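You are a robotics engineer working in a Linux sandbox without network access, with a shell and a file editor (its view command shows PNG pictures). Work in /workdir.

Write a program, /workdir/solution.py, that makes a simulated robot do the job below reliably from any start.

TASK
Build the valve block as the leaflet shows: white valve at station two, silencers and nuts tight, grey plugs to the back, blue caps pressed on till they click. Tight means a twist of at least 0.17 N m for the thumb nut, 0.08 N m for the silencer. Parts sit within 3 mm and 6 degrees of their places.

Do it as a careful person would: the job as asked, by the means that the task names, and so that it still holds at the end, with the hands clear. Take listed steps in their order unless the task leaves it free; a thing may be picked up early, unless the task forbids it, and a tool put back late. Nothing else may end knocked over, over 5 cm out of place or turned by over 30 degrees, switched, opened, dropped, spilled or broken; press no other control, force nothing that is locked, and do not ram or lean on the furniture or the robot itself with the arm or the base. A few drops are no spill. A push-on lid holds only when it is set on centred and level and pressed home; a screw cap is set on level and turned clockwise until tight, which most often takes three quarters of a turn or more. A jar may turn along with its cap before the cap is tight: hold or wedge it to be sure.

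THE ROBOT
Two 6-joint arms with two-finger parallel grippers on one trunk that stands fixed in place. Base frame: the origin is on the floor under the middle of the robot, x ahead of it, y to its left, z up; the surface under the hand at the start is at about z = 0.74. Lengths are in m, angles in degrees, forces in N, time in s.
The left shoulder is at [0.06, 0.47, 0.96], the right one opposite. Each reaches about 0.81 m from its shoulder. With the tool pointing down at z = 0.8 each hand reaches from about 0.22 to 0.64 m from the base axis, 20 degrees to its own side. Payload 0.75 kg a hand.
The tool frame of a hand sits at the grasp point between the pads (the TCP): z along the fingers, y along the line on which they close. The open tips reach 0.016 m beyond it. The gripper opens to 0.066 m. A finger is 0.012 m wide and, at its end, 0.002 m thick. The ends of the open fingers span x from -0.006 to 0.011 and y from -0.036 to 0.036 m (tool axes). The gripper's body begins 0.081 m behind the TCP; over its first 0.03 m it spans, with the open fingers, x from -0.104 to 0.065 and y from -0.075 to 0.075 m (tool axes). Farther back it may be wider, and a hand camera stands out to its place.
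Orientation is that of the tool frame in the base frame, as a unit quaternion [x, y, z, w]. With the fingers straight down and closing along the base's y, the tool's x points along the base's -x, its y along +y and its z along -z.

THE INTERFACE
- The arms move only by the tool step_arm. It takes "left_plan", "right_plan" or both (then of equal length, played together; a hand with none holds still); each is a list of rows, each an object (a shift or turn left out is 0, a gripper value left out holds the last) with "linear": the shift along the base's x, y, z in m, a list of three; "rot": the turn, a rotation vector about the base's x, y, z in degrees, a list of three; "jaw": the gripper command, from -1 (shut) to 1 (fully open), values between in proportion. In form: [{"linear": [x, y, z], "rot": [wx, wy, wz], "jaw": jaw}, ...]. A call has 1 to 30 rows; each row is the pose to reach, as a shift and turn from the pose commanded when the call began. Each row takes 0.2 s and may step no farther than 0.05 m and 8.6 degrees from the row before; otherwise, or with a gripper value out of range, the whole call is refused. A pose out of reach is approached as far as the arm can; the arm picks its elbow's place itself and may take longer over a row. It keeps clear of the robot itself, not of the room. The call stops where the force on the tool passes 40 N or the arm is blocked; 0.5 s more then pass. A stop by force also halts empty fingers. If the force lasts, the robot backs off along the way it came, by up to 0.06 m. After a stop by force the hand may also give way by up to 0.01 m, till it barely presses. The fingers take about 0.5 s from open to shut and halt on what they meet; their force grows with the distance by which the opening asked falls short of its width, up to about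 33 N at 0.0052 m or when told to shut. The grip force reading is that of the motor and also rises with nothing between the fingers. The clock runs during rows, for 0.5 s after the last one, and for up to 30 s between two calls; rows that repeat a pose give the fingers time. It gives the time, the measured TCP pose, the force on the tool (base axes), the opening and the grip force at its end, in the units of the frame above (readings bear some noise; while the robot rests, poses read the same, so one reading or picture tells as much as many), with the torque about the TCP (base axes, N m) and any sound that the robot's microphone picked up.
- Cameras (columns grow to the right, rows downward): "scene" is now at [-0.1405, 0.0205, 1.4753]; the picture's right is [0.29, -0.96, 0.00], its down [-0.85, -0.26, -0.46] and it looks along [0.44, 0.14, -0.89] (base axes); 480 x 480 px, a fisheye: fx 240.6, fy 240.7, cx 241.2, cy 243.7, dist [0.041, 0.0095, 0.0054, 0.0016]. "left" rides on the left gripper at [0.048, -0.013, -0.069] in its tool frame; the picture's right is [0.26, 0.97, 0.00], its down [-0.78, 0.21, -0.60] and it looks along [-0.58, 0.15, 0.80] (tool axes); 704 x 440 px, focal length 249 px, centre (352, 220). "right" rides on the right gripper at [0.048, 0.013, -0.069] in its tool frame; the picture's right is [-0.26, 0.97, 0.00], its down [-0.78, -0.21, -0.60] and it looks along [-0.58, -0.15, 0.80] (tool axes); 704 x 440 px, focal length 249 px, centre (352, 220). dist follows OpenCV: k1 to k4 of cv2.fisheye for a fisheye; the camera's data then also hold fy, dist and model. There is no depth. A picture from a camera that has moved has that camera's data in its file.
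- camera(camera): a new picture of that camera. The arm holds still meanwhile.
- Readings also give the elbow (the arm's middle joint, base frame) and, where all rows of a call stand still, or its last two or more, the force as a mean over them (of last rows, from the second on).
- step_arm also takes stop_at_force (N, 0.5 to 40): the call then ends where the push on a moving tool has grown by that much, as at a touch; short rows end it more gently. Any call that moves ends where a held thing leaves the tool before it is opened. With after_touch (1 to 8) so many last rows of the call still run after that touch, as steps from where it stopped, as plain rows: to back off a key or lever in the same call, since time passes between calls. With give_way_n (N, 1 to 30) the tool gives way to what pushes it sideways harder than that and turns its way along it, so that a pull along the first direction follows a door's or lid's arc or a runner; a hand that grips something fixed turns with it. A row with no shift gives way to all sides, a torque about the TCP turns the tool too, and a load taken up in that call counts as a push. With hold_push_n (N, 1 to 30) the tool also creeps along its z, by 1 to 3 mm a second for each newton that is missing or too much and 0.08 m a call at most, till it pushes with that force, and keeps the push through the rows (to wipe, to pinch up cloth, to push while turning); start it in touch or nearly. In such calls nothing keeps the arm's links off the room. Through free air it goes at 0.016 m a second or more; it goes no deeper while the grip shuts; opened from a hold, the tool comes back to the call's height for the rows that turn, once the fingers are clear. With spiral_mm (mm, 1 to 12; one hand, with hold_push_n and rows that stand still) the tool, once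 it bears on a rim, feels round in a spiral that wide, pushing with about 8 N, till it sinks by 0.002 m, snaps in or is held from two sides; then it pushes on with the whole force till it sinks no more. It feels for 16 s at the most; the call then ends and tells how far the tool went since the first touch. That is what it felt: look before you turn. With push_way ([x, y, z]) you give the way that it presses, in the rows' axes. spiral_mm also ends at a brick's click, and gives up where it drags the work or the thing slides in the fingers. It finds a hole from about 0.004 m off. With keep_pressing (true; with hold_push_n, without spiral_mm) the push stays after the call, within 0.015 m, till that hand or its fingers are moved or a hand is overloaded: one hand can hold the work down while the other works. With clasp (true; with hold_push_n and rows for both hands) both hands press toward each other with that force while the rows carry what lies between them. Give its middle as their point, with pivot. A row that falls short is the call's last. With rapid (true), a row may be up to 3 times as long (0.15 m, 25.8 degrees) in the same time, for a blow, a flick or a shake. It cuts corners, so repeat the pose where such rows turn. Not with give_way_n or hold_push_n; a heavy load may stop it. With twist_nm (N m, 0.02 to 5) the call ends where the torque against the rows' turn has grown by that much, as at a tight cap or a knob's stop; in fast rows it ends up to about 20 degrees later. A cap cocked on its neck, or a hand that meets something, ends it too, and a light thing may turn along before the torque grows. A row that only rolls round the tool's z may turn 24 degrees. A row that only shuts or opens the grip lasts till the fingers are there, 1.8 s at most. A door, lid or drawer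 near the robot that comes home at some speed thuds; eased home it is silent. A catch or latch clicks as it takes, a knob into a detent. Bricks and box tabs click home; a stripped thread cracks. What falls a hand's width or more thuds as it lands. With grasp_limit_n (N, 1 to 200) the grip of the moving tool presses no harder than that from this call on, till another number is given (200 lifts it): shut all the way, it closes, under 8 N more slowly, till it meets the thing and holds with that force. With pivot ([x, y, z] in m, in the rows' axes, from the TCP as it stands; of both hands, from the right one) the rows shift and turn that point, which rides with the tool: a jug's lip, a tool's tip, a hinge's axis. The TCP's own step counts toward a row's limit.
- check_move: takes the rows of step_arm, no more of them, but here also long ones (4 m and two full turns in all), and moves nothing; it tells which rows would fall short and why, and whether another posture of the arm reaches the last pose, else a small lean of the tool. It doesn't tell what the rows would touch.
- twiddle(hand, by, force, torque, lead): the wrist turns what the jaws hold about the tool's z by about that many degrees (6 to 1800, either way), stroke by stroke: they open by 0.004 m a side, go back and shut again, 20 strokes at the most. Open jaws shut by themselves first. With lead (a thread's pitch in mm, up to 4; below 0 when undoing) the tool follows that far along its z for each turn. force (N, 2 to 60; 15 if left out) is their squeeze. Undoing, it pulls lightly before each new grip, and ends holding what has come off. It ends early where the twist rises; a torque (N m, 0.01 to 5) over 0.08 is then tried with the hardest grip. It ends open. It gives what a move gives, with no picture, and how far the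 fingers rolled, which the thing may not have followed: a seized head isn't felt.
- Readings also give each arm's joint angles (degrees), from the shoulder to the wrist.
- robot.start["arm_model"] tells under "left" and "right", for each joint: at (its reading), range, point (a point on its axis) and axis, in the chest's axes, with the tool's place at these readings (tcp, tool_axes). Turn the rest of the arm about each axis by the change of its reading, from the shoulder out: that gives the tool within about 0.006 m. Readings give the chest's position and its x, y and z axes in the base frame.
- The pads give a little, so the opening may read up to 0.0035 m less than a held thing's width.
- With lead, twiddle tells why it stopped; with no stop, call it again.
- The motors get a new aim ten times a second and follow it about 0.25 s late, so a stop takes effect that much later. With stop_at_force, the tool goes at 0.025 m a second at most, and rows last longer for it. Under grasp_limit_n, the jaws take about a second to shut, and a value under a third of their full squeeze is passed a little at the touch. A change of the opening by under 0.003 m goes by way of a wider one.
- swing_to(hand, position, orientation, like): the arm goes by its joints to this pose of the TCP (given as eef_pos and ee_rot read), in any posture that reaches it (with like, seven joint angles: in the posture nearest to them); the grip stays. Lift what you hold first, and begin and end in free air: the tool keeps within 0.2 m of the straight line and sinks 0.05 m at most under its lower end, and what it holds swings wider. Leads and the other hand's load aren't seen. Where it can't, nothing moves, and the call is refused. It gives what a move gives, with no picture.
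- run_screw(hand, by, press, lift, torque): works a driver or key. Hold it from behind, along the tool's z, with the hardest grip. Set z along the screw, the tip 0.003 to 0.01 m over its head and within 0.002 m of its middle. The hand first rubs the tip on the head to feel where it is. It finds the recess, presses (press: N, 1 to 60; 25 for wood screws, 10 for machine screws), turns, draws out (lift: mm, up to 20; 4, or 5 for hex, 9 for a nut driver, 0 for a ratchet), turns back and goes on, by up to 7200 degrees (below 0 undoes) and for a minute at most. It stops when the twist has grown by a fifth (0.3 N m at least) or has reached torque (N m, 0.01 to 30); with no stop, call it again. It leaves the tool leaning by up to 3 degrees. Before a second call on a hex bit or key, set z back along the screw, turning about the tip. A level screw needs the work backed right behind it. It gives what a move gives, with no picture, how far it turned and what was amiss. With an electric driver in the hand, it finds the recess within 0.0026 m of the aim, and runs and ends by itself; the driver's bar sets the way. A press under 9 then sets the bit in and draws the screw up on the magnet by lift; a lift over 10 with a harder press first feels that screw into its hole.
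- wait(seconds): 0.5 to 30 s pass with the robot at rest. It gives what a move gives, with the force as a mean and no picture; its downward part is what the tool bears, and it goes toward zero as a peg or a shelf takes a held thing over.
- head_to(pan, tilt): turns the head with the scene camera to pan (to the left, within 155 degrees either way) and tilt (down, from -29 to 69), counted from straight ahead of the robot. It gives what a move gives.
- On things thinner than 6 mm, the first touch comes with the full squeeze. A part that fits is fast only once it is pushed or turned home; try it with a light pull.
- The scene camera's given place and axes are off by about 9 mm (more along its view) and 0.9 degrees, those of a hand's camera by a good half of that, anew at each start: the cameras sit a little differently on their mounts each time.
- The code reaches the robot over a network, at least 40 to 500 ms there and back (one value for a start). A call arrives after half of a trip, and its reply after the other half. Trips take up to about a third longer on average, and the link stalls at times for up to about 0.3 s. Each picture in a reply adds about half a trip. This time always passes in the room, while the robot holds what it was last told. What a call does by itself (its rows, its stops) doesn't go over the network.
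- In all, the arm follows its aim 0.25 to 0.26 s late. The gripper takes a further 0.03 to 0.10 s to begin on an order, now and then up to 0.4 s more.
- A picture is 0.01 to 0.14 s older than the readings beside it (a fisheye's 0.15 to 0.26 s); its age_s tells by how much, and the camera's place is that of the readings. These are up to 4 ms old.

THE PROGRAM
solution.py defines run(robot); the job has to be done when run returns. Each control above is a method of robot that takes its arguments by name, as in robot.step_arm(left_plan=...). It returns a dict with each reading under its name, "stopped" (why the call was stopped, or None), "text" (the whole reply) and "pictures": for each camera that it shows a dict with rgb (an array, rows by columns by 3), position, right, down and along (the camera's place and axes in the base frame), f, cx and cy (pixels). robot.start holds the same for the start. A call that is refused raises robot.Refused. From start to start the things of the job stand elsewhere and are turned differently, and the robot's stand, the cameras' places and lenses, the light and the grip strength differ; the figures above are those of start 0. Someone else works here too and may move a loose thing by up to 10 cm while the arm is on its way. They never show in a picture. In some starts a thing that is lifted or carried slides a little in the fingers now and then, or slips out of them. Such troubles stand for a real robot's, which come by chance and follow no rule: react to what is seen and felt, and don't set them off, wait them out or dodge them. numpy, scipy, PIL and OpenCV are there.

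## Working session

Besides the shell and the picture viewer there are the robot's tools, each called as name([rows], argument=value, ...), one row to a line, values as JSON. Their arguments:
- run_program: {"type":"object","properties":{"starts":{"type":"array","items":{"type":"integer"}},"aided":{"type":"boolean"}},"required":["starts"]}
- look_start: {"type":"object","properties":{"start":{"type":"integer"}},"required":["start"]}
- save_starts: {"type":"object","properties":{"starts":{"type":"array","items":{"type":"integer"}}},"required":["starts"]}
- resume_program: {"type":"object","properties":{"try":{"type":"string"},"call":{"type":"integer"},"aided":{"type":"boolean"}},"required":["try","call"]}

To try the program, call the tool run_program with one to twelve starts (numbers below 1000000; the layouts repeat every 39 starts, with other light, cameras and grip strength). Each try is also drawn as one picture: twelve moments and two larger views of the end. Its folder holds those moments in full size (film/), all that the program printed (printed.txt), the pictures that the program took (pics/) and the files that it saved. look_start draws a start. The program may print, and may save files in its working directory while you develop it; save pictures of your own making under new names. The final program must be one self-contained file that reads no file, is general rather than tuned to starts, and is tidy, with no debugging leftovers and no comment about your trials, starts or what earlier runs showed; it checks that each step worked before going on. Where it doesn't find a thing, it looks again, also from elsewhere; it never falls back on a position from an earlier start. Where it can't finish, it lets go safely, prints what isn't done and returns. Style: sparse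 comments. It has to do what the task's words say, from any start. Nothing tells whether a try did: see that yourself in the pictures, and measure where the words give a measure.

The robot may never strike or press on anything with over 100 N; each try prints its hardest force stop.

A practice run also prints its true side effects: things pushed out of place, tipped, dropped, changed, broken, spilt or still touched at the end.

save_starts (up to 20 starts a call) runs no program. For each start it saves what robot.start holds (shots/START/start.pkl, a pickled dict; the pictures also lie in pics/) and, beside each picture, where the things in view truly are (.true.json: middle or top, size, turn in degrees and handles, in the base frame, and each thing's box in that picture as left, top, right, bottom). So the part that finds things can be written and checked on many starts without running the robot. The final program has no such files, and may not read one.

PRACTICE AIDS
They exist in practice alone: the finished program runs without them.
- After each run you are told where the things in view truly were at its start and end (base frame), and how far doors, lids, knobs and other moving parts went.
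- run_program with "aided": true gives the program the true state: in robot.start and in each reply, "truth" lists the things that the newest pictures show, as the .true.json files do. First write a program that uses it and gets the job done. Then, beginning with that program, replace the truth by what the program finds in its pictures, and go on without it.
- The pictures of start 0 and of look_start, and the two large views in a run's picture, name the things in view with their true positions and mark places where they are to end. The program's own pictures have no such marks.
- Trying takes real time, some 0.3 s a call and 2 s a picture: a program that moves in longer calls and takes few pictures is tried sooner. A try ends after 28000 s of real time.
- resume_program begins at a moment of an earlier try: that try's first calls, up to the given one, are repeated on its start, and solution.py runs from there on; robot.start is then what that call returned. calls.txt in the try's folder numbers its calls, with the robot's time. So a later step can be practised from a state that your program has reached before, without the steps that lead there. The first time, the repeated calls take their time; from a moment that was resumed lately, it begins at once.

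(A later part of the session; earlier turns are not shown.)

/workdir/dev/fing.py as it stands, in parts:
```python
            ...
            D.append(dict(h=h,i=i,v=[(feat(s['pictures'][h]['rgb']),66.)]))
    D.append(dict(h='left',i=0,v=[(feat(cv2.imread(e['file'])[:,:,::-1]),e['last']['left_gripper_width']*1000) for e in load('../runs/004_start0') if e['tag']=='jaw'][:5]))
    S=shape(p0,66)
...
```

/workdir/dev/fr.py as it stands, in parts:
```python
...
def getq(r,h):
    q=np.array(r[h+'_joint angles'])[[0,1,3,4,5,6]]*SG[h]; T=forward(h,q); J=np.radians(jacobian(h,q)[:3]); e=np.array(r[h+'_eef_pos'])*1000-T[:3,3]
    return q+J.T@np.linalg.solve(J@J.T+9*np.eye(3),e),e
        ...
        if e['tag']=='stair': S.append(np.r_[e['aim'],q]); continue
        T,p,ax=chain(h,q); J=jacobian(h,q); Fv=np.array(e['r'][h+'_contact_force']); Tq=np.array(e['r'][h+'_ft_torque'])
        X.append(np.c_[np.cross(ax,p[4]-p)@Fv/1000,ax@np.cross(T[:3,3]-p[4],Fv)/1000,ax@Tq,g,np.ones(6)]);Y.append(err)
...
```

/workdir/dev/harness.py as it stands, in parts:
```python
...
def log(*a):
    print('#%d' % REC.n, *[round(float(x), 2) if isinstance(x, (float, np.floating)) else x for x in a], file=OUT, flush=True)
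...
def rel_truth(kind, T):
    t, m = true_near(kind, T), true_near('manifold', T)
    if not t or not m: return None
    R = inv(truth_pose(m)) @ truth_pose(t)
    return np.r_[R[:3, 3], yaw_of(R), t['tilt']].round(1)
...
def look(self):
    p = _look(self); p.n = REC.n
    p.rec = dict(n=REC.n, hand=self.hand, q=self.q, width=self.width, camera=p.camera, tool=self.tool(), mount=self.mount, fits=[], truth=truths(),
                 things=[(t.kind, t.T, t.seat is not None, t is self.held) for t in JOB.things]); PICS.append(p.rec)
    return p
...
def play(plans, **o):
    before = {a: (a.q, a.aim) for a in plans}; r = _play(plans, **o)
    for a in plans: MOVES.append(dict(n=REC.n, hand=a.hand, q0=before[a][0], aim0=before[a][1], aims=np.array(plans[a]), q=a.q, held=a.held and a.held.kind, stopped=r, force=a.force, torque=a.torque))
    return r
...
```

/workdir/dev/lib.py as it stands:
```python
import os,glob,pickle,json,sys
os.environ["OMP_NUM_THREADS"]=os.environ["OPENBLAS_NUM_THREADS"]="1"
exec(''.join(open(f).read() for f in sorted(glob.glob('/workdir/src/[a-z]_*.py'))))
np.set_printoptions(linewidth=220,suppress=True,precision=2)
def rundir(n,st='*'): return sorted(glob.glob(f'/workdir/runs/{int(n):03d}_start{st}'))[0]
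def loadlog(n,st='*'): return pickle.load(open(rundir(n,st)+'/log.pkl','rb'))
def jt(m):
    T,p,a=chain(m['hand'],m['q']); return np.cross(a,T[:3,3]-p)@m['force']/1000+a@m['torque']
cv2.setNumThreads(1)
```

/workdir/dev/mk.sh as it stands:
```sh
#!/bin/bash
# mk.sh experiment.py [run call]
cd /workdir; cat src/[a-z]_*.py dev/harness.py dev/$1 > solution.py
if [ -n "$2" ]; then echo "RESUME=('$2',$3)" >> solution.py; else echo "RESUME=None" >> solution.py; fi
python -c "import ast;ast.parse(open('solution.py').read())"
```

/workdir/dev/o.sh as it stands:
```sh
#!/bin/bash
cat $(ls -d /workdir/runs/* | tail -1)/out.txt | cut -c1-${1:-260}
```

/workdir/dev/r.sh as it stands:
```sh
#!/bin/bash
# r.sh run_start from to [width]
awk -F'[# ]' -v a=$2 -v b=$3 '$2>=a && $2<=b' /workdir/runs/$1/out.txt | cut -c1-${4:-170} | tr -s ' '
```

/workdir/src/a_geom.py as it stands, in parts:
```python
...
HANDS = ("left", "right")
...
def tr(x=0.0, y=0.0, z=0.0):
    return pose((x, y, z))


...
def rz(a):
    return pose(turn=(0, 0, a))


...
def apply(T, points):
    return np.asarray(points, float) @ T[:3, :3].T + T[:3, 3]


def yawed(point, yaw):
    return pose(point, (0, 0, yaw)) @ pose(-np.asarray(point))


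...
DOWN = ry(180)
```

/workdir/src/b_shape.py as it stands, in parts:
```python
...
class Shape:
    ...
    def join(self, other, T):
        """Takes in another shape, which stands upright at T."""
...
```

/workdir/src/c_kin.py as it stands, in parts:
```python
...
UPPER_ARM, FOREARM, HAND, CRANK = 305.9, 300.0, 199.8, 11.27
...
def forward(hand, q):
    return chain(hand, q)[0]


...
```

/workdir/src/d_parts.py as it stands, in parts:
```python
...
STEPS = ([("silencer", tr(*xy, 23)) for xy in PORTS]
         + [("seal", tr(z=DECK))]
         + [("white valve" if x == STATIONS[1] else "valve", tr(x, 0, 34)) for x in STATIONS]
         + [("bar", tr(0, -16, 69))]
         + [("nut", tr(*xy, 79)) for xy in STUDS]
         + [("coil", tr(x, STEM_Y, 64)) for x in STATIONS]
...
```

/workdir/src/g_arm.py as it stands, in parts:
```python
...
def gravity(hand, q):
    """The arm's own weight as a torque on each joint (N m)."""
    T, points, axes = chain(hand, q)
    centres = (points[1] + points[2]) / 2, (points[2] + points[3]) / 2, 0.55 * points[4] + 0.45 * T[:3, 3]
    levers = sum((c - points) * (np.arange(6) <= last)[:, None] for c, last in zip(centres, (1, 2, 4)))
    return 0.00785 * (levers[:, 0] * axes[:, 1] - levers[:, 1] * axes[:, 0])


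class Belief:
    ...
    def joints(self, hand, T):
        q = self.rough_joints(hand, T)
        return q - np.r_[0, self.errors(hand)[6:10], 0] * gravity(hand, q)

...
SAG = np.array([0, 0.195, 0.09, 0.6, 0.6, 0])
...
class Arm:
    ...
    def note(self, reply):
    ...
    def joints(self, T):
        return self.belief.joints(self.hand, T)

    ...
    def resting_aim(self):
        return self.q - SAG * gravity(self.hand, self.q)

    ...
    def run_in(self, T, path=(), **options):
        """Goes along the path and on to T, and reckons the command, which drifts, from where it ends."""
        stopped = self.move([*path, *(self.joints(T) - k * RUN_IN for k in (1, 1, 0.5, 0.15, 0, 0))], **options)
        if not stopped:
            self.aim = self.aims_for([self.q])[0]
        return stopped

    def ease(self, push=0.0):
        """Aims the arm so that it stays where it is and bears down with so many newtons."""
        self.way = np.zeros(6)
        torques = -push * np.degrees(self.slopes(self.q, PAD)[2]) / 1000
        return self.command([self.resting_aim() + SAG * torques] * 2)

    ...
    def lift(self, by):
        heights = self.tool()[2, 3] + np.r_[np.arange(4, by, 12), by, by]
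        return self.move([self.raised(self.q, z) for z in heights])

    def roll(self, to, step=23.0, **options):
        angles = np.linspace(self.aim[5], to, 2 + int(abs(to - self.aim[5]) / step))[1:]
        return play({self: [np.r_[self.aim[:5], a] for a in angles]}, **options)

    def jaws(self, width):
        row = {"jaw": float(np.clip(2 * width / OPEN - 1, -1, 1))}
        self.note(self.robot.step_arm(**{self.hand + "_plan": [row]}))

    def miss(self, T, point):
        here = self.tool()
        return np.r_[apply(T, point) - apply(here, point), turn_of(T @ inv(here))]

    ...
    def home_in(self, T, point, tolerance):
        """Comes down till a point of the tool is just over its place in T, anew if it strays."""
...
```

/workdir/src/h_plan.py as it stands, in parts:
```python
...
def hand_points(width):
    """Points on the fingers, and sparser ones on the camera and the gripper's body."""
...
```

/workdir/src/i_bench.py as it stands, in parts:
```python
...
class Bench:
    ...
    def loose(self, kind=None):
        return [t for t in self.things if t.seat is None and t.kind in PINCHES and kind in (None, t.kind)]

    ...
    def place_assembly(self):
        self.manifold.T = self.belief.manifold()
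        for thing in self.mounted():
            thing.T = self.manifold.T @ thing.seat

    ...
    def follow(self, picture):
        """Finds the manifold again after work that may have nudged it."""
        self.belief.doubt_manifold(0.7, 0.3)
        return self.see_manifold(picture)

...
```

```bash
cd /workdir && dev/r.sh 031_start8 505 800 150 | grep -v "out of reach" | grep -v " CK "; dev/r.sh 031_start14 42 240 150 | grep -v found; cd dev; cat > /tmp/t.py <<'E'
from lib import *
for r,s in ((30,31),(31,0),(31,8)):
    L=loadlog(r,s); T={e['n']:e['r']['text'] for e in L['log']}; last=-99
    for m in L['moves']:
        if "robot's body" in T.get(m['n'],'') and m['n']>last+25:
            last=m['n']; F=forward(m['hand'],m['q']-SAG*gravity(m['hand'],m['q'])); B=hand_points(30)[1]; P=apply(F,B); k=P[:,0].argmin()
            print(r,s,m['n'],m['hand'],F[:3,3].round(),'minx',P[k].round(),B[k],'wrist',apply(F,(0,0,-HAND)).round(),m['q'].round())
E
python - < /tmp/t.py
```

```text
#507 at [ -4.7 1.1 -0.9 179.8 0.9] truth [-0.2 1. -1. 0. 1. ] F [ 1. 3. 15.]
#512 SITS bar 0.81 [-0. 0. -0.3 0.1 0.4] truth [ -0.2 -16. 68. 0. 0. ]
#512 MOVE nut right w 24 [ 247. -166. 740. -0. 0.] lean 0 -> [290. 30. 740. 0. 0.] lean 0 [67. 55. 60. -5. 67. 6.]
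#515 locate True 0.87 [ 0.7 -0.7 1.1 -0.1 0.1 0. ]
#528 picked False 0.01 w 47.7 
#528 MOVE nut right w 24 [ 247. -167. 740. -0. 0.] lean 0 -> [290. 30. 740. 0. 0.] lean 0 [67. 55. 60. -5. 67. 6.]
#531 TROUBLE the nut isn't where it was
#535 found nut 0.76 [237. -75. 740. 0. 0.]
#535 MOVE nut left w 24 [237. -75. 740. 0. 0.] lean 0 -> seat -98.0 lean 0 [-51. 44. 65. 2. 72. 14.]
#540 locate True 0.75 [-0.5 1.5 0.8 -0. -0. -0. ]
#583 home 42 [ -1.2 -1. -58.2 -0.2 -0.2 0.2] [-0.6 -0.2 -2.8 0.3 0.1 0.1]
#586 picked True 0.66 w 22.9 [ 2.1 -0. 0.8 -0.2 1. 0. ]
#589 held 0.7 [ 0.1 -0.2 0.8 -0. 1.6 0. ]
#589 at [ 5.8 3.1 28.2 -95.8 3.2] truth [190.6 -88.3 -79. 60. 0. ] F [ 1. -3. 3.]
#596 held 0.81 [-0.3 -0.1 1.1 -0.2 1.4 0. ]
#596 at [ 0.9 0.8 7.2 -96. 2.1] truth [190.6 -88.3 -79. 60. 0. ] F [ 1. -4. 10.]
#659 roll {'twist_nm': 0.07} 126 [-0.34 -0.13 -0.12] 22.9 torque grew by the amount aske
#673 manifold left q 0.62 seen 352 [-3.37 -1.93 0.01 -0.03 -0.01 0.82]
#682 >> step_arm ['stopped in row 1 (left hand): the held thing left the tool']
#682 roll {'twist_nm': 0.07} -162 [0.01 0.05 0.01] 0.0 ): the held thing left the too
#686 manifold left q 0.6 seen 408 [-4.65 -1.8 0.03 -0.02 -0.01 0.92]
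#694 >> step_arm ['stopped in row 2 (left hand): the held thing left the tool']
#697 manifold left q 0.59 seen 347 [-1.55 -1.26 -0.1 -0.01 -0.02 0.13]
#702 roll {'twist_nm': 0.07} -158 [-0.14 -0.07 -0.19] 22.9 torque grew by the amount aske
#706 manifold left q 0.64 seen 327 [-2.08 -0.43 -0.11 -0.03 -0.02 0.41]
#722 roll {'twist_nm': 0.07} -155 [0.06 0.05 0.11] 18.9 torque grew by the amount aske
#734 home 8 [-0.2 3.3 -7. 0.3 -0.3 0.4] [-0.2 -0.1 -1.4 -0.2 -0.1 -0. ]
#741 manifold left q 0.57 seen 363 [-1.57 -0.93 0. -0.01 -0.03 0.25]
#747 roll {'twist_nm': 0.07} -153 [-0.19 -0.17 -0.17] 22.9 torque grew by the amount aske
#765 roll {'twist_nm': 0.07} -157 [ 0.1 0.16 -0.21] 22.9 torque grew by the amount aske
#765 TROUBLE the nut doesn't come tight
#770 MOVE nut left w 24 [393. 70. 819. 0. 0.] lean 0 -> seat -98.0 lean 0 [-51. 41. 71. 2. 69. 12.]
#775 locate True 0.74 [-0.3 0.6 0. -0.1 0. 0. ]
#783 >> step_arm ['stopped in row 5 (left hand): the held thing left the tool']
#783 TROUBLE the nut wasn't lifted
#42 CK survey 99 cpu 70
#42 SITE [591.2 23.9 740. -93.3 0. ] -> [461.2 62.9 740. -90. 0. ] ['cap', 'cap', 'cap', 'coil', 'nut']
#42 CK 99 cpu 73
#42 MOVE cap left w 18 [432. 29. 739. 0. 0.] lean 8 -> [350. -20. 740. 0. 0.] lean 8 [-59. 52. 65. -4. 56. -1.]
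#47 locate True 0.77 [-1. -0.8 3.1 -0. -0. -0. ]
#55 home 7 [ 2.5 -8. -56. -0.3 -0.3 -0.1] [ 0.3 -0.6 -3.4 0.2 -0.2 0.2]
#58 picked True 0.81 w 16.8 [-1.6 0. 1.5 -0.2 -0.1 0. ]
#69 MOVE cap left w 18 [478. 134. 740. 0. 0.] lean 0 -> [410. 270. 740. 60. 0.] lean 0 [-28. 31. 108. -4. 41. -61.]
#72 locate True 0.76 [-1.8 -1.5 2.9 -0. -0.1 -0. ]
#84 picked True 0.72 w 16.8 [ 0.5 -0. -0.3 -0.1 0.1 -0. ]
#95 MOVE cap right w 18 [484. 34. 739. 0. 0.] lean 22 -> [ 600. -170. 740. -30. 0.] lean 22 [28. 52. 68. 4. 38. -2.]
#100 locate True 0.77 [ 0.1 1.4 -0. 0.1 -0. 0. ]
#108 home 7 [ 11.9 18. -56.5 0.2 0.2 0.1] [-0.5 -1.2 -2.6 -0.1 0.4 0.1]
#111 picked True 0.77 w 16.8 [ 2.3 0. -0.7 0. 0. 0. ]
#113 held 0.71 [-1. -0.1 -1.2 0.1 -0. -0. ]
#123 MOVE coil left w 22 [444. 195. 740. 147. 0.] lean 0 -> [504. 370. 740. -90. 0.] lean 0 [-11. 37. 94. -4. 50. -14.]
#127 locate True 0.94 [ 0.2 0.8 -0.8 0.1 0.1 -2.3]
#134 picked False 0.0 w 46.0 
#134 MOVE coil left w 22 [444. 194. 739. 144. 0.] lean 0 -> [504. 370. 740. -90. 0.] lean 0 [-11. 37. 94. -4. 50. -14.]
#137 TROUBLE the coil isn't where it was
#141 MOVE nut right w 24 [416. -21. 740. 0. 0.] lean 7 -> [ 460. -210. 740. -30. 0.] lean 8 [32. 37. 97. 2. 39. 4.]
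#146 locate True 0.73 [-2.9 -3.3 3.1 -0.1 0.1 0. ]
#154 picked True 0.71 w 22.4 [-1.8 -0. -0. -0.3 -0. -0. ]
#164 DRAG (-98, -16) [-63. 34. 0.]
#183 manifold left q 0.76 seen 723 [-5.33 0.22 0.14 0.02 0.01 -1.64]
#183 dragged [-75. 29. 0.] [540.4 60.7 740. -76.9 0. ]
#183 DRAG (98, -16) [-69. 11. 0.]
#201 manifold right q 0.82 seen 723 [ 5.97 3.61 0.28 0.03 0.03 -0.33]
#201 dragged [-60. -6. 0.] [504.9 53.2 740. -91.1 0. ]
#201 DRAG (-98, -16) [-36. 9. 0.]
#220 manifold left q 0.75 seen 720 [-3.2 1.24 0.07 0. 0. 0.16]
#220 dragged [-47. 8. 0.] [476.3 65.5 740. -80.3 0. ]
#220 DRAG (98, -16) [-32. -1. 0.]
#238 manifold right q 0.72 seen 725 [ 2.39 1.51 0.16 0. 0.01 -0.26]
#238 dragged [-34. -7. 0.] [456.6 57.2 740. -88.5 0. ]
#238 CK 483 cpu 91
#238 TROUBLE there is no way to handle the silencer
30 31 945 right [247.  74. 781.] minx [162.  75. 857.] [ 30.  75. -81.] wrist [234.  48. 978.] [71. 53. 63. -1. 58. 12.]
30 31 973 right [246.  74. 780.] minx [161.  75. 857.] [ 30.  75. -81.] wrist [233.  48. 978.] [72. 53. 63. -1. 58. 12.]
30 31 999 right [247.  74. 780.] minx [162.  74. 857.] [ 30.  75. -81.] wrist [234.  46. 978.] [71. 53. 63. -1. 57. 12.]
31 0 431 right [ 330. -125.  815.] minx [207. -76. 794.] [-104.   25.  -81.] wrist [202. -57. 953.] [ 71.  38.  99. -52.  65. -44.]
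31 0 457 right [ 329. -126.  811.] minx [205. -78. 792.] [-104.   25.  -81.] wrist [203. -59. 951.] [ 71.  38. 100. -51.  65. -44.]
31 0 483 right [ 329. -127.  812.] minx [205. -78. 793.] [-104.   25.  -81.] wrist [202. -59. 951.] [ 71.  38. 100. -51.  65. -44.]
31 0 560 right [ 328. -125.  820.] minx [205. -75. 805.] [-104.   25.  -81.] wrist [206. -60. 964.] [ 70.  36. 100. -49.  64. -46.]
31 0 586 right [ 329. -125.  809.] minx [205. -76. 793.] [-104.   25.  -81.] wrist [206. -57. 952.] [ 71.  38.  99. -50.  65. -46.]
31 0 612 right [ 328. -123.  814.] minx [204. -73. 797.] [-104.   25.  -81.] wrist [204. -55. 956.] [ 71.  38.  99. -50.  65. -46.]
31 8 519 right [ 246. -167.  774.] minx [ 162. -161.  851.] [ 30.  75. -81.] wrist [ 237. -160.  974.] [ 60.  24. 119.  -5.  38.  -1.]
31 8 545 left [233. -79. 809.] minx [148. -86. 886.] [ 30. -75. -81.] wrist [ 222.  -77. 1009.] [-74.  57.  49.   3.  74. -11.]
31 8 571 left [234. -77. 805.] minx [149. -83. 882.] [ 30. -75. -81.] wrist [ 223.  -74. 1004.] [-73.  56.  51.   3.  73. -11.]
```

```bash
cd /workdir/dev; cat > calls.py <<'E'
from lib import *
r=sys.argv[1].split(':'); a,b=int(sys.argv[2]),int(sys.argv[3]); only=sys.argv[4] if len(sys.argv)>4 else ''
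L=loadlog(*r); M={m['n']:m for m in L['moves']}
for e in L['log']:
    if a<=e['n']<=b and e['name']!='camera' and 'clock' in e['r']:
        h='left' if 'left_plan' in e['k'] or e['k'].get('hand')=='left' else 'right'; r=e['r']; o={k:v for k,v in e['k'].items() if 'plan' not in k}; pl=e['k'].get(h+'_plan',[{}])
        what='jaw' if 'jaw' in pl[0] else 'n%d'%len(pl)
        s=' '.join(map(str,[e['n'],what,o or '',(np.array(r[h+'_eef_pos'])*1000).round(1).tolist(),'q6',r[h+'_joint angles'][6],'w',round(1000*r[h+'_gripper_width'],1),'g',round(r[h+'_grasp_force']),'F',np.round(r[h+'_contact_force']).astype(int).tolist(),'Tz',r[h+'_ft_torque'][2],(r['stopped'] or '')[20:50]])).replace(', ',' ')
        if any(x in s for x in only.split(',')): print(s)
E
python calls.py 31:8 655 690; python calls.py 31:8 691 766 twist
```

```text
655 jaw  [397.8 59.5 840.0] q6 -163.8 w 30.0 g 0 F [-2 2 -3] Tz -0.04 
656 n15  [397.6 59.0 841.2] q6 162.2 w 30.0 g 0 F [-2 2 -1] Tz -0.04 
658 jaw  [398.0 59.1 841.3] q6 162.5 w 22.9 g 23 F [-5 5 0] Tz -0.05 
659 n15 {'twist_nm': 0.07} [398.7 58.6 840.7] q6 -126.4 w 22.9 g 23 F [0 0 0] Tz -0.12 eft hand): the torque grew by 
660 n2  [398.7 58.6 840.7] q6 -126.0 w 22.9 g 23 F [1 0 0] Tz -0.03 
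661 jaw  [398.6 58.5 840.8] q6 -125.9 w 30.0 g 0 F [-2 4 -1] Tz -0.05 
662 n13  [396.3 60.1 836.8] q6 163.1 w 30.0 g 0 F [-2 2 -2] Tz 0.0 
664 n7  [396.5 57.5 847.3] q6 164.2 w 30.0 g 0 F [1 -3 4] Tz 0.0 
665 n2  [397.1 57.6 841.7] q6 163.3 w 30.0 g 0 F [2 -4 3] Tz 0.02 
666 n2  [397.7 58.2 840.2] q6 163.3 w 30.0 g 0 F [1 -3 4] Tz 0.01 
667 n2  [397.6 58.2 839.9] q6 163.3 w 30.0 g 0 F [-4 4 -1] Tz 0.01 
668 jaw  [398.2 58.5 840.1] q6 163.2 w 22.6 g 23 F [-4 4 0] Tz 0.0 
669 n4 {'twist_nm': 0.21} [389.7 53.2 839.9] q6 80.5 w 17.8 g 23 F [-2 -4 2] Tz 0.06 
670 n2  [389.5 53.3 840.0] q6 80.5 w 17.8 g 23 F [2 -4 -2] Tz -0.03 
671 jaw  [389.3 53.3 840.1] q6 80.5 w 29.6 g 0 F [2 -4 -3] Tz -0.01 
672 n4  [387.8 44.0 841.8] q6 161.0 w 30.0 g 2 F [12 -21 -4] Tz -0.31 
674 n7  [392.8 61.4 850.8] q6 162.8 w 29.6 g 0 F [2 -2 4] Tz 0.01 
675 n2  [393.8 62.8 843.3] q6 162.6 w 29.6 g 0 F [-4 3 2] Tz 0.04 
676 n2  [394.5 62.4 840.7] q6 162.6 w 29.6 g 0 F [-4 6 2] Tz 0.0 
677 n2  [394.7 62.8 838.9] q6 162.6 w 29.6 g 0 F [-7 8 1] Tz -0.02 
678 n2  [395.0 62.7 838.9] q6 162.6 w 29.6 g 0 F [-5 6 2] Tz -0.04 
679 n2  [395.7 61.8 839.0] q6 162.6 w 29.6 g 0 F [-6 6 1] Tz -0.03 
680 n2  [397.7 62.0 841.6] q6 162.3 w 29.6 g 0 F [-4 3 0] Tz 0.0 
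681 jaw  [396.1 58.8 843.8] q6 162.3 w 20.7 g 22 F [-5 2 -1] Tz 0.02 
682 n15 {'twist_nm': 0.07} [398.9 57.4 846.7] q6 161.9 w 0.0 g 18 F [2 -2 1] Tz 0.01 ft hand): the held thing left 
683 n2  [398.9 57.4 846.7] q6 162.0 w 0.0 g 18 F [3 -3 2] Tz -0.01 
684 jaw  [399.0 57.5 846.8] q6 162.4 w 30.0 g 0 F [1 0 -1] Tz -0.03 
685 n1  [399.0 57.6 846.8] q6 163.4 w 30.0 g 0 F [0 0 0] Tz -0.04 
687 n6  [390.0 67.5 845.6] q6 163.6 w 30.0 g 0 F [1 -1 4] Tz -0.01 
688 n2  [389.7 67.2 840.1] q6 162.8 w 30.0 g 0 F [-4 5 2] Tz 0.01 
689 n2  [391.0 66.3 838.7] q6 162.8 w 30.0 g 0 F [-8 10 1] Tz 0.03 
690 n2  [391.8 66.2 838.7] q6 162.9 w 30.0 g 0 F [-5 6 2] Tz 0.01 
693 n4 {'twist_nm': 0.21} [383.0 60.9 841.0] q6 80.2 w 16.3 g 23 F [-10 4 0] Tz -0.03 
702 n15 {'twist_nm': 0.07} [389.9 68.9 841.5] q6 158.5 w 22.9 g 23 F [-2 1 0] Tz -0.19 ft hand): the torque grew by t
712 n4 {'twist_nm': 0.21} [387.8 68.8 841.2] q6 81.5 w 22.9 g 23 F [0 1 0] Tz 0.17 
722 n15 {'twist_nm': 0.07} [391.3 61.8 846.3] q6 154.7 w 18.9 g 23 F [4 -7 0] Tz 0.11 ft hand): the torque grew by t
737 n4 {'twist_nm': 0.21} [381.0 64.6 840.2] q6 80.3 w 17.0 g 23 F [-6 -3 5] Tz 0.06 
747 n15 {'twist_nm': 0.07} [388.0 72.2 841.8] q6 153.4 w 22.9 g 22 F [-4 6 0] Tz -0.17 ft hand): the torque grew by t
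753 n4 {'twist_nm': 0.21} [387.1 70.6 841.6] q6 83.4 w 22.9 g 23 F [-3 2 1] Tz 0.13 
765 n15 {'twist_nm': 0.07} [387.7 71.3 837.4] q6 157.4 w 22.9 g 23 F [1 -2 1] Tz -0.21 ft hand): the torque grew by t
```

```bash
cd /workdir && cat > dev/ex3.py <<'E'
def main(job):
    arm = job.arms[0]
    for a in job.arms: a.note(REC.start); a.aim = a.resting_aim()
    thing = job.loose('nut')[0]; thing.seat = STEPS[8][1]; job.place_assembly()
    for x, z in ((0, 6), (3, 6), (0, 3), (3, 3), (1.5, 3)):
        arm.ease(); arm.jaws(32); arm.roll(-100)
        job.follow(arm.look()); job.follow(arm.look())
        point = np.array([x, 0, 14.])
        T = thing.T @ tr(z=z) @ DOWN @ tr(*-point)
        T = T @ yawed(point, -100 - arm.joints(T)[5])
        arm.home_in(tr(z=-2.5) @ T, point, 0.6); arm.ease(); arm.jaws(0)
        log('GRIP', x, z, arm.miss(T, point).round(1), arm.width)
        for tw in (0.12, 0.15, 0.17, 0.17, 0.19, 0.21, 0.24):
            arm.ease(); q = arm.q[5]; t0 = arm.torque[2]
            s = Arm.roll(arm, arm.aim[5] + 23.9, step=3, twist_nm=tw)
            log('  tw', tw, bool(s), 'turned', arm.q[5] - q, 'Tz', t0, arm.torque[2], 'w', arm.width, arm.miss(T, point)[:3].round(1))
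            if arm.width < 22: break
E
sed -i 's/    if k and r: log(.  roll.*/    if k and k.get("step", 23) > 5 and r: log("  roll", k, round(s.q[5]), s.torque[2], s.width, r[-75:-45])/' dev/harness.py
dev/mk.sh ex3.py 031_start8 512
```

```text
(no output)
```

resume_program(try="031_start8", call=660)

```text
start 8: the program ran to its end; ended at 1362 s after 131 calls; force stops 0; side effects: vt nut1 is still touched; picture: runs/032_start8/film.png
truly, at the start (base frame, m): valve manifold middle [0.412, -0.042, 0.785], turned -92.0 degrees; seal plate middle [0.53, -0.37, 0.757], turned -86.0 degrees; clamp bar middle [0.46, -0.375, 0.76], turned -86.0 degrees; solenoid valve middle [0.498, 0.251, 0.772], turned 105.0 degrees; valve coil middle [0.485, 0.175, 0.754], turned -140.0 degrees; solenoid valve middle [0.526, 0.091, 0.772], turned 73.0 degrees; valve coil middle [0.414, 0.352, 0.754], turned 113.0 degrees; solenoid valve middle [0.351, 0.255, 0.772], turned 174.0 degrees; valve coil middle [0.277, 0.354, 0.754], turned 50.0 degrees; solenoid valve middle [0.594, 0.364, 0.772], turned 6.0 degrees; valve coil middle [0.662, 0.242, 0.754], turned -177.0 degrees; coil cap middle [0.293, 0.127, 0.746], turned -172.0 degrees; coil cap middle [0.247, -0.035, 0.746], turned 103.0 degrees; coil cap middle [0.27, -0.072, 0.746], turned 100.0 degrees; coil cap middle [0.306, -0.041, 0.746], turned 92.0 degrees; thumb nut middle [0.299, -0.13, 0.747], turned -33.0 degrees
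truly, at the end (base frame, m): valve manifold middle [0.407, -0.042, 0.785], turned -92.0 degrees; seal plate middle [0.407, -0.043, 0.772], turned -93.0 degrees; clamp bar middle [0.391, -0.041, 0.813], turned -92.0 degrees; solenoid valve middle [0.41, 0.017, 0.806], turned -93.0 degrees; valve coil middle [0.485, 0.175, 0.754], turned -140.0 degrees; solenoid valve middle [0.408, -0.022, 0.806], turned -92.0 degrees; valve coil middle [0.414, 0.352, 0.754], turned 113.0 degrees; solenoid valve middle [0.405, -0.102, 0.806], turned -92.0 degrees; valve coil middle [0.277, 0.354, 0.754], turned 50.0 degrees; solenoid valve middle [0.407, -0.062, 0.806], turned -92.0 degrees; valve coil middle [0.662, 0.242, 0.754], turned -177.0 degrees; coil cap middle [0.293, 0.127, 0.746], turned -172.0 degrees; silencer middle [0.421, 0.091, 0.782], turned -82.0 degrees; thumb nut middle [0.396, 0.056, 0.825], turned -79.0 degrees; leaflet middle [0.708, -0.032, 0.873], turned -79.0 degrees; silencer holder middle [0.369, -0.289, 0.747], turned -119.0 degrees
```

```bash
cd /workdir; dev/o.sh 200; cd dev; python - <<'E'
from lib import *
for r,s in ((30,31),(31,0),(31,8),(31,14),(10,10)):
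    try: L=loadlog(r,s)
    except Exception as e: continue
    print(s,[max(e['r'].get(h+'_grasp_force',0) for e in L['log']) for h in HANDS])
E
```

```text
#532   home 15 [ 0.8 -1.7  0.8 -0.5  0.2  0.1] [-0.5  0.3 -2.7 -0.  -0.2  0.1]
#534 GRIP 0 6 [-0.1  0.3 -2.2 -0.2 -0.4  0. ] 22.9
#536   tw 0.12 True turned 8.5 Tz -0.02 -0.13 w 22.9 [ 0.6  0.5 -3. ]
#538   tw 0.15 True turned 5.9 Tz -0.11 -0.09 w 22.9 [ 1.2  0.8 -3.1]
#540   tw 0.17 False turned 22.9 Tz -0.07 0.13 w 21.5 [ 5.7  1.3 -2.5]
#556   home 11 [ 7.7  3.8 -4.9 -0.8 -1.1  0. ] [-0.6  0.1 -3.3 -0.1 -0.2  0.1]
#558 GRIP 3 6 [ 0.1 -0.  -1.7 -0.2 -0.3  0.1] 22.9
#560   tw 0.12 True turned 2.4 Tz -0.01 -0.16 w 22.6 [-0.2 -0.5 -2. ]
#562   tw 0.15 True turned 1.9 Tz -0.1 -0.18 w 22.6 [-0.7 -1.  -2.1]
#564   tw 0.17 False turned 22.7 Tz -0.08 0.17 w 22.9 [-1.6 -1.1 -2.1]
#566   tw 0.17 True turned 21.6 Tz -0.04 -0.12 w 22.6 [-1.  -0.4 -2. ]
#568   tw 0.19 False turned 22.5 Tz -0.06 0.13 w 22.9 [-0.1 -0.4 -2. ]
#570   tw 0.21 False turned 22.2 Tz -0.15 0.21 w 22.9 [-0.1 -0.7 -2. ]
#572   tw 0.24 False turned 22.4 Tz -0.11 0.17 w 22.9 [-0.2 -0.6 -2.1]
#582 GRIP 0 3 [ 0.9  0.   1.2  0.6 -0.5 -0.2] 22.9
#584   tw 0.12 True turned 17.9 Tz 0.03 -0.1 w 22.9 [1.9 0.9 1.1]
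#586   tw 0.15 True turned 21.5 Tz -0.04 0.02 w 22.2 [5.6 0.8 1.4]
#588   tw 0.17 True turned 20.6 Tz -0.01 -0.09 w 21.5 [ 7.6 -1.4  1.4]
#603   home 10 [10.9  4.8 -1.8  0.8 -1.7 -0.7] [ 0.4 -0.8 -3.5 -0.3 -0.2 -0. ]
#605 GRIP 3 3 [ 0.6 -0.3 -1.8 -0.2 -0.2 -0. ] 22.9
#607   tw 0.12 True turned 20.0 Tz -0.07 -0.13 w 22.9 [-1.1 -1.6 -2.7]
#609   tw 0.15 True turned 2.7 Tz -0.08 -0.09 w 22.9 [-1.5 -1.6 -2.7]
#611   tw 0.17 True turned 2.6 Tz -0.12 -0.08 w 22.9 [-1.7 -1.9 -2.7]
#613   tw 0.17 False turned 22.3 Tz -0.12 0.16 w 22.9 [-0.9 -0.9 -2.5]
#615   tw 0.19 False turned 22.0 Tz -0.16 0.23 w 22.6 [-0.5 -0.5 -1.6]
#617   tw 0.21 False turned 22.5 Tz -0.09 0.14 w 22.9 [-0.3 -0.4 -1.6]
#619   tw 0.24 False turned 22.1 Tz -0.13 0.21 w 22.9 [-0.3  0.  -1.5]
#629 GRIP 1.5 3 [-0.1 -0.6  1.1  0.1 -0.2 -0.2] 22.9
#631   tw 0.12 True turned 22.5 Tz 0.03 -0.08 w 22.9 [-1.  -1.   0.8]
#633   tw 0.15 True turned 1.6 Tz -0.08 -0.13 w 22.6 [-1.2 -1.   0.7]
#635   tw 0.17 True turned 3.5 Tz -0.08 -0.14 w 22.6 [-1.3 -1.   0.6]
#637   tw 0.17 False turned 22.5 Tz -0.08 0.15 w 22.9 [-1.7 -0.4  0.9]
#639   tw 0.19 False turned 22.4 Tz -0.09 0.23 w 22.6 [-0.8 -0.1  0.6]
#641   tw 0.21 False turned 22.3 Tz -0.08 0.14 w 22.9 [-1.   0.3  0.6]
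#643   tw 0.24 False turned 22.3 Tz -0.08 0.21 w 22.6 [-0.9  1.   0.7]
31 [33.3, 33.7]
0 [33.7, 33.9]
8 [23.7, 23.9]
14 [27.6, 27.9]Traceback (most recent call last):
  File "<stdin>", line 5, in <module>
TypeError: list indices must be integers or slices, not str
```

```bash
cd /workdir && cat > dev/ex3.py <<'E'
def main(job):
    arm = job.arms[0]
    for a in job.arms: a.note(REC.start); a.aim = a.resting_aim()
    thing = job.loose('nut')[0]; thing.seat = STEPS[8][1]; job.place_assembly()
    def yaw():
        job.follow(arm.look()); return rel_truth('nut', thing.T)
    def at(x, z, q6=-100, w=32):
        arm.ease(); arm.jaws(32); arm.roll(q6); log('   nut', yaw())
        point = np.array([x, 0, 14.])
        T = thing.T @ tr(z=z) @ DOWN @ tr(*-point)
        T = T @ yawed(point, q6 - arm.joints(T)[5])
        if w < 32: arm.lift(20); arm.jaws(w)
        arm.home_in(tr(z=-2.5) @ T, point, 0.6); arm.ease()
        return T, point
    at(2, 4); arm.jaws(0); arm.roll(-170, step=6); log('undone', arm.torque[2])
    for lim in (6, 12, 18, 200):
        at(2, 4); arm.note(REC.step_arm(left_plan=[{'jaw': -1}], grasp_limit_n=lim)); g = REC.last['left_grasp_force']; tz = []
        for k in range(6): arm.roll(arm.aim[5] + 17.9, step=6); tz.append(arm.torque[2])
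        log('limit', lim, g, np.array(tz), arm.width)
    for tw in (0.14, 0.16, 0.18, 0.2):
        at(2, 4); arm.jaws(0); q = arm.q[5]; t0 = arm.torque[2]
        s = arm.roll(arm.aim[5] + 23.9, step=3, twist_nm=tw); log('  tw', tw, bool(s), 'turned', arm.q[5] - q, 'Tz', t0, arm.torque[2])
    for tw in (0.17, 0.25):
        at(1, 4, 0); r = REC.twiddle(hand='left', by=90, force=30, torque=tw, lead=1); log(tw, r['text'][-200:].replace('\n', '|')); arm.note(r); arm.aim = arm.resting_aim()
    for push in (25, 36):
        T, point = at(1.5, 17, -100, 20); arm.ease(push); tz = []
        for k in range(4): arm.roll(arm.aim[5] + 17.9, step=6); tz.append(arm.torque[2])
        log('push', push, arm.force, np.array(tz), arm.width, arm.miss(T, point).round(1)); arm.ease(); arm.lift(10)
    at(2, 4)
E
dev/mk.sh ex3.py 031_start8 512
```

```text
(no output)
```

resume_program(try="031_start8", call=660, aided=true)

```text
start 8: the program ran to its end; ended at 1451 s after 205 calls; force stops 0; side effects: none; picture: runs/033_start8/film.png
truly, at the start (base frame, m): valve manifold middle [0.412, -0.042, 0.785], turned -92.0 degrees; seal plate middle [0.53, -0.37, 0.757], turned -86.0 degrees; clamp bar middle [0.46, -0.375, 0.76], turned -86.0 degrees; solenoid valve middle [0.498, 0.251, 0.772], turned 105.0 degrees; valve coil middle [0.485, 0.175, 0.754], turned -140.0 degrees; solenoid valve middle [0.526, 0.091, 0.772], turned 73.0 degrees; valve coil middle [0.414, 0.352, 0.754], turned 113.0 degrees; solenoid valve middle [0.351, 0.255, 0.772], turned 174.0 degrees; valve coil middle [0.277, 0.354, 0.754], turned 50.0 degrees; solenoid valve middle [0.594, 0.364, 0.772], turned 6.0 degrees; valve coil middle [0.662, 0.242, 0.754], turned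 -177.0 degrees; coil cap middle [0.293, 0.127, 0.746], turned -172.0 degrees; coil cap middle [0.247, -0.035, 0.746], turned 103.0 degrees; coil cap middle [0.27, -0.072, 0.746], turned 100.0 degrees; coil cap middle [0.306, -0.041, 0.746], turned 92.0 degrees; thumb nut middle [0.299, -0.13, 0.747], turned -33.0 degrees
truly, at the end (base frame, m): valve manifold middle [0.413, -0.045, 0.785], turned -94.0 degrees; seal plate middle [0.412, -0.045, 0.772], turned -94.0 degrees; clamp bar middle [0.396, -0.043, 0.813], turned -94.0 degrees; solenoid valve middle [0.416, 0.015, 0.806], turned -94.0 degrees; valve coil middle [0.485, 0.175, 0.754], turned -140.0 degrees; solenoid valve middle [0.414, -0.025, 0.806], turned -94.0 degrees; valve coil middle [0.414, 0.352, 0.754], turned 113.0 degrees; solenoid valve middle [0.408, -0.105, 0.806], turned -94.0 degrees; valve coil middle [0.277, 0.354, 0.754], turned 50.0 degrees; solenoid valve middle [0.411, -0.065, 0.806], turned -94.0 degrees; coil cap middle [0.293, 0.127, 0.746], turned -172.0 degrees; silencer middle [0.43, 0.088, 0.782], turned -84.0 degrees; thumb nut middle [0.403, 0.054, 0.825], turned -67.0 degrees; leaflet middle [0.708, -0.032, 0.873], turned -79.0 degrees; silencer holder middle [0.369, -0.289, 0.747], turned -119.0 degrees; ribbed rest middle [0.505, -0.372, 0.747], turned -86.0 degrees
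```

```bash
cd /workdir; dev/o.sh 300 | grep -v home
```

```text
#516    nut [-98.2 -17.2  78.   42.    0. ]
#528 undone -0.01
#532    nut [-98.2 -17.2  79.  113.    0. ]
#543 limit 6 5.3 [0.02 0.09 0.09 0.08 0.04 0.08] 23.7
#547    nut [-98.2 -17.2  78.   48.    0. ]
#564 limit 12 10.8 [0.07 0.11 0.12 0.07 0.06 0.16] 22.9
#568    nut [-98.2 -17.2  78.   40.    0. ]
#580 limit 18 18.3 [0.12 0.13 0.1  0.12 0.12 0.27] 22.9
#584    nut [-98.2 -17.2  78.   33.    0. ]
#599 limit 200 22.9 [0.21 0.15 0.28 0.3  0.29 0.02] 1.5
#600    >> step_arm ['stopped in row 1 (left hand): the held thing left the tool']
#603 manifold left q 0.67 seen 493 [ 2.12  4.69 -0.11  0.01  0.01 -1.29]
#603    nut [-98.1 -15.9  78.   31.    0. ]
#609   tw 0.14 True turned 23.1 Tz 0.03 0.03
#613    nut [-98.1 -15.9  78.   30.    0. ]
#621   tw 0.16 False turned 23.0 Tz -0.04 0.15
#625    nut [-98.1 -15.9  78.   29.    0. ]
#634   tw 0.18 True turned 10.1 Tz -0.05 -0.1
#638    nut [-98.1 -15.9  78.   29.    0. ]
#644   tw 0.2 False turned 23.1 Tz 0.04 0.23
#648    nut [-98.1 -15.9  78.   29.    0. ]
#659    >> twiddle ['fingers rolled: 33.0', 'strokes: 2', 'stopped: the twist at the wrist rose to the torque asked for']
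#659 0.17 0, -0.0, 0.96]|chest axes: [[1.0, 0.0, 0.0], [0.0, 1.0, 0.0], [0.0, 0.0, 1.0]]|head pan, tilt: [-0.1, 50.0]|fingers rolled: 33.0|strokes: 2|stopped: the twist at the wrist rose to the torque asked for
#663    nut [-98.1 -15.9  78.   28.    0. ]
#667    >> twiddle ['fingers rolled: 90.0', 'strokes: 2']
#667 0.25 ]|right_elbow: [0.0369, -0.4571, 1.2651]|chest position: [-0.0, -0.0, 0.96]|chest axes: [[1.0, 0.0, 0.0], [0.0, 1.0, 0.0], [0.0, 0.0, 1.0]]|head pan, tilt: [-0.1, 50.0]|fingers rolled: 90.0|strokes: 2
#671    nut [-98.1 -16.9  78.   28.    0. ]
#687 push 25 [ 2.2  1.4 11.6] [0.11 0.13 0.12 0.07] 20.0 [-5.  -5.3  1.2 -0.2 -0.2 70.3]
#693    nut [-98.1 -16.9  78.   28.    0. ]
#705 push 36 [ 7.6 -3.2 17.8] [0.17 0.17 0.16 0.2 ] 20.0 [-4.1 -8.5  1.2 -0.4 -0.4 70. ]
#711    nut [-98.1 -16.9  78.   27.    0. ]
```

```bash
cd /workdir && python - <<'E'
s=open('dev/ex3.py').read(); s=s[:s.index("    at(2, 4); arm.jaws(0); arm.roll(-170")]
s+='''    at(2, 4); arm.jaws(0); arm.roll(arm.aim[5] + 45, step=6)
    for push, hp in ((45, 0), (0, 22), (60, 0), (0, 28), (70, 0)):
        T, point = at(2.5, 17, -100, 18); tz = []; T = tr(z=-1) @ T
        if push: arm.ease(push)
        else: play({arm: [arm.aim] * 20}, hold_push_n=hp, keep_pressing=True)
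        log('push', push, hp, arm.force, arm.miss(T, point).round(1)); q = arm.q[5]
        s = arm.roll(arm.aim[5] + 23.9, step=3, **(dict(hold_push_n=hp) if hp else {}))
        log('   rolled', s, arm.force, arm.torque[2], arm.q[5] - q, arm.width, arm.miss(T, point).round(1))
        if push: arm.ease()
        arm.lift(40); arm.run_in(tr(z=25) @ T)
        at(2, 4); arm.jaws(0); arm.roll(arm.aim[5] - 45, step=6); log('undo', arm.torque[2]); arm.ease(); arm.jaws(32); log('   nut undone', yaw())
        at(2, 4); arm.jaws(0); arm.roll(arm.aim[5] + 55, step=6)
'''
open('dev/ex3.py','w').write(s)
E
dev/mk.sh ex3.py 031_start8 512
```

```text
(no output)
```

resume_program(try="031_start8", call=660, aided=true)

```text
start 8: the program ran to its end; ended at 1522 s after 274 calls; force stops 2, the hardest at 48 N; side effects: vt nut1 is still touched; picture: runs/034_start8/film.png
truly, at the start (base frame, m): valve manifold middle [0.412, -0.042, 0.785], turned -92.0 degrees; seal plate middle [0.53, -0.37, 0.757], turned -86.0 degrees; clamp bar middle [0.46, -0.375, 0.76], turned -86.0 degrees; solenoid valve middle [0.498, 0.251, 0.772], turned 105.0 degrees; valve coil middle [0.485, 0.175, 0.754], turned -140.0 degrees; solenoid valve middle [0.526, 0.091, 0.772], turned 73.0 degrees; valve coil middle [0.414, 0.352, 0.754], turned 113.0 degrees; solenoid valve middle [0.351, 0.255, 0.772], turned 174.0 degrees; valve coil middle [0.277, 0.354, 0.754], turned 50.0 degrees; solenoid valve middle [0.594, 0.364, 0.772], turned 6.0 degrees; valve coil middle [0.662, 0.242, 0.754], turned -177.0 degrees; coil cap middle [0.293, 0.127, 0.746], turned -172.0 degrees; coil cap middle [0.247, -0.035, 0.746], turned 103.0 degrees; coil cap middle [0.27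, -0.072, 0.746], turned 100.0 degrees; coil cap middle [0.306, -0.041, 0.746], turned 92.0 degrees; thumb nut middle [0.299, -0.13, 0.747], turned -33.0 degrees
truly, at the end (base frame, m): valve manifold middle [0.409, -0.043, 0.785], turned -93.0 degrees; seal plate middle [0.409, -0.044, 0.772], turned -93.0 degrees; clamp bar middle [0.393, -0.042, 0.813], turned -93.0 degrees; solenoid valve middle [0.413, 0.016, 0.806], turned -93.0 degrees; valve coil middle [0.485, 0.175, 0.754], turned -140.0 degrees; solenoid valve middle [0.41, -0.023, 0.806], turned -93.0 degrees; valve coil middle [0.414, 0.352, 0.754], turned 113.0 degrees; solenoid valve middle [0.406, -0.103, 0.806], turned -93.0 degrees; valve coil middle [0.277, 0.354, 0.754], turned 50.0 degrees; solenoid valve middle [0.408, -0.063, 0.806], turned -93.0 degrees; coil cap middle [0.293, 0.127, 0.746], turned -172.0 degrees; silencer middle [0.425, 0.09, 0.782], turned -83.0 degrees; thumb nut middle [0.399, 0.055, 0.825], turned -59.0 degrees; leaflet middle [0.708, -0.032, 0.873], turned -79.0 degrees; silencer holder middle [0.369, -0.289, 0.747], turned -119.0 degrees; ribbed rest middle [0.505, -0.372, 0.747], turned -86.0 degrees
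```

```bash
cd /workdir; dev/o.sh 200 | grep -v home
```

```text
#516    nut [-98.2 -17.2  78.   42.    0. ]
#537    nut [-97.3 -16.1  78.   35.    0. ]
#545 push 45 0 [-2.9  3.5 28.9] [-1.3 -1.6  0.2  0.9 -1.1  0.1]
#546    rolled None [-3.6  3.5 25.7] 0.24 23.0 17.4 [-0.7 -2.4  0.2  1.1 -0.9 23. ]
#553    nut [-97.3 -16.1  78.   34.    0. ]
#569 undo -0.11
#572    nut undone [-97.3 -16.1  78.   72.    0. ]
#576    nut [-97.3 -16.1  78.   72.    0. ]
#594    nut [-97.3 -16.1  78.   34.    0. ]
#602 push 0 22 [-1.7  2.5 24.6] [-3.7  2.5  0.1  1.6  1.   0.2]
#603    rolled None [-10.7  11.1  20.5] 0.09 23.1 19.6 [-1.5  6.6  0.   2.3  1.7 23.4]
#609    nut [-98.3 -16.2  78.   34.    0. ]
#623 undo -0.05
#626    nut undone [-98.3 -15.2  78.   73.    0. ]
#630    nut [-98.3 -15.2  78.   73.    0. ]
#641    nut [-97.3 -16.1  78.   33.    0. ]
#654 push 60 0 [-6.   8.  32.1] [ 1.2 -2.6  0.3  0.1 -0.5  0.1]
#655    >> step_arm ['stopped in row 6 (left hand): the force on the tool passed its limit at 41 N (the readings are from after the stop)']
#655    rolled stopped in row 6 (left hand): the force on the tool passed its limit at 41 N (the readings are from after the stop); the commanded pose is now the measured one [-3.7  3.4  0.6] -0.06 12
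#662    nut [-97.3 -16.1  78.   33.    0. ]
#669 undo -0.09
#672    nut undone [-97.3 -16.1  78.   72.    0. ]
#676    nut [-97.3 -16.1  78.   72.    0. ]
#687    nut [-97.3 -16.1  78.   34.    0. ]
#694 push 0 28 [-7.6  9.2 29.9] [-4.1  4.1  0.1  2.3  1.6  0.2]
#695    rolled None [-6.8  4.5 28.7] 0.17 23.3 20.0 [-1.9  8.6 -0.2  2.9  2.4 23.6]
#701    nut [-97.3 -16.1  78.   35.    0. ]
#712 undo -0.07
#715    nut undone [-97.3 -16.1  78.   74.    0. ]
#719    nut [-97.3 -16.1  78.   74.    0. ]
#742    nut [-97.3 -16.1  78.   33.    0. ]
#752    >> step_arm ['stopped in row 3 (left hand): the force on the tool passed its limit at 48 N (the readings are from after the stop)']
#752 push 70 0 [ 0.  -0.5  3.6] [-0.6 -1.4  0.6 -0.1 -0.2 -0.2]
#753    rolled None [-4.1  5.2 -1.7] 0.04 23.4 17.8 [-0.4 -3.   0.4 -0.4 -0.1 23.3]
#760    nut [-97.3 -16.1  78.   33.    0. ]
#773 undo -0.05
#776    nut undone [-97.3 -16.1  78.   72.    0. ]
#780    nut [-97.3 -16.1  78.   72.    0. ]
```

```bash
cd /workdir && python - <<'E'
s=open('dev/ex3.py').read(); s=s[:s.index("    at(2, 4); arm.jaws(0); arm.roll(arm.aim[5] + 45")]
s=s.replace("log('   nut', yaw())","yaw()")
s+='''    def undo():
        at(2, 4); arm.jaws(0); arm.roll(arm.aim[5] - 40, step=6)
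    def ny():
        y = yaw(); return None if y is None else y[3]
    undo(); at(1.5, 4); arm.jaws(0); out = []
    for k in range(24):
        arm.roll(arm.aim[5] + 3); t = [arm.torque[2]]; lag = arm.aim[5] - arm.q[5]
        for _ in range(2): arm.note(REC.wait(seconds=0.5)); t.append(arm.torque[2])
        arm.look(); y = rel_truth('nut', thing.T)
        out.append('%s:%.2f/%.2f/%.2f' % (y is not None and y[3], lag, arm.aim[5] - arm.q[5], np.mean(t)))
    log(' '.join(out))
    across = min((arm.joints(thing.T @ rz(a) @ DOWN)[5] for a in (0, 180)), key=abs)
    for name, x, z, q6, by, step, n in (('fast', 1.5, 4, -100, 91, 23, 1), ('slow', 1.5, 4, -100, 89, 3, 1), ('deep', 1, -6, across - 18, 36, 6, 3), ('short', 2, 4, -100, 36, 6, 4), ('high', 2, 11, -100, 89, 6, 1)):
        undo(); res = []
        for k in range(n):
            T, p = at(x, z, q6); arm.jaws(0); w = arm.width; arm.roll(arm.aim[5] + by, step=step); res.append((float(arm.torque[2]), round(w, 1), round(arm.width, 1), arm.miss(T, p)[:2].round().tolist(), float(ny() or 0)))
        log(name, res)
        arm.ease(); arm.jaws(32)
        if z < 0: arm.lift(12)
'''
open('dev/ex3.py','w').write(s)
E
dev/mk.sh ex3.py 031_start8 512
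```

```text
(no output)
```

resume_program(try="031_start8", call=660, aided=true)

```text
start 8: the program ran to its end; ended at 1601 s after 369 calls; force stops 0; side effects: none; picture: runs/035_start8/film.png
truly, at the start (base frame, m): valve manifold middle [0.412, -0.042, 0.785], turned -92.0 degrees; seal plate middle [0.53, -0.37, 0.757], turned -86.0 degrees; clamp bar middle [0.46, -0.375, 0.76], turned -86.0 degrees; solenoid valve middle [0.498, 0.251, 0.772], turned 105.0 degrees; valve coil middle [0.485, 0.175, 0.754], turned -140.0 degrees; solenoid valve middle [0.526, 0.091, 0.772], turned 73.0 degrees; valve coil middle [0.414, 0.352, 0.754], turned 113.0 degrees; solenoid valve middle [0.351, 0.255, 0.772], turned 174.0 degrees; valve coil middle [0.277, 0.354, 0.754], turned 50.0 degrees; solenoid valve middle [0.594, 0.364, 0.772], turned 6.0 degrees; valve coil middle [0.662, 0.242, 0.754], turned -177.0 degrees; coil cap middle [0.293, 0.127, 0.746], turned -172.0 degrees; coil cap middle [0.247, -0.035, 0.746], turned 103.0 degrees; coil cap middle [0.27, -0.072, 0.746], turned 100.0 degrees; coil cap middle [0.306, -0.041, 0.746], turned 92.0 degrees; thumb nut middle [0.299, -0.13, 0.747], turned -33.0 degrees
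truly, at the end (base frame, m): valve manifold middle [0.406, -0.041, 0.785], turned -92.0 degrees; seal plate middle [0.406, -0.042, 0.772], turned -92.0 degrees; clamp bar middle [0.39, -0.04, 0.813], turned -92.0 degrees; solenoid valve middle [0.408, 0.018, 0.806], turned -92.0 degrees; valve coil middle [0.485, 0.175, 0.754], turned -140.0 degrees; solenoid valve middle [0.407, -0.021, 0.806], turned -92.0 degrees; valve coil middle [0.414, 0.352, 0.754], turned 113.0 degrees; solenoid valve middle [0.404, -0.101, 0.806], turned -92.0 degrees; valve coil middle [0.277, 0.354, 0.754], turned 50.0 degrees; solenoid valve middle [0.405, -0.061, 0.806], turned -92.0 degrees; valve coil middle [0.662, 0.242, 0.754], turned -177.0 degrees; coil cap middle [0.27, -0.072, 0.746], turned 100.0 degrees; coil cap middle [0.306, -0.041, 0.746], turned 92.0 degrees; thumb nut middle [0.299, -0.13, 0.747], turned -33.0 degrees; silencer middle [0.419, 0.092, 0.782], turned -81.0 degrees; thumb nut middle [0.394, 0.057, 0.825], turned -79.0 degrees
```

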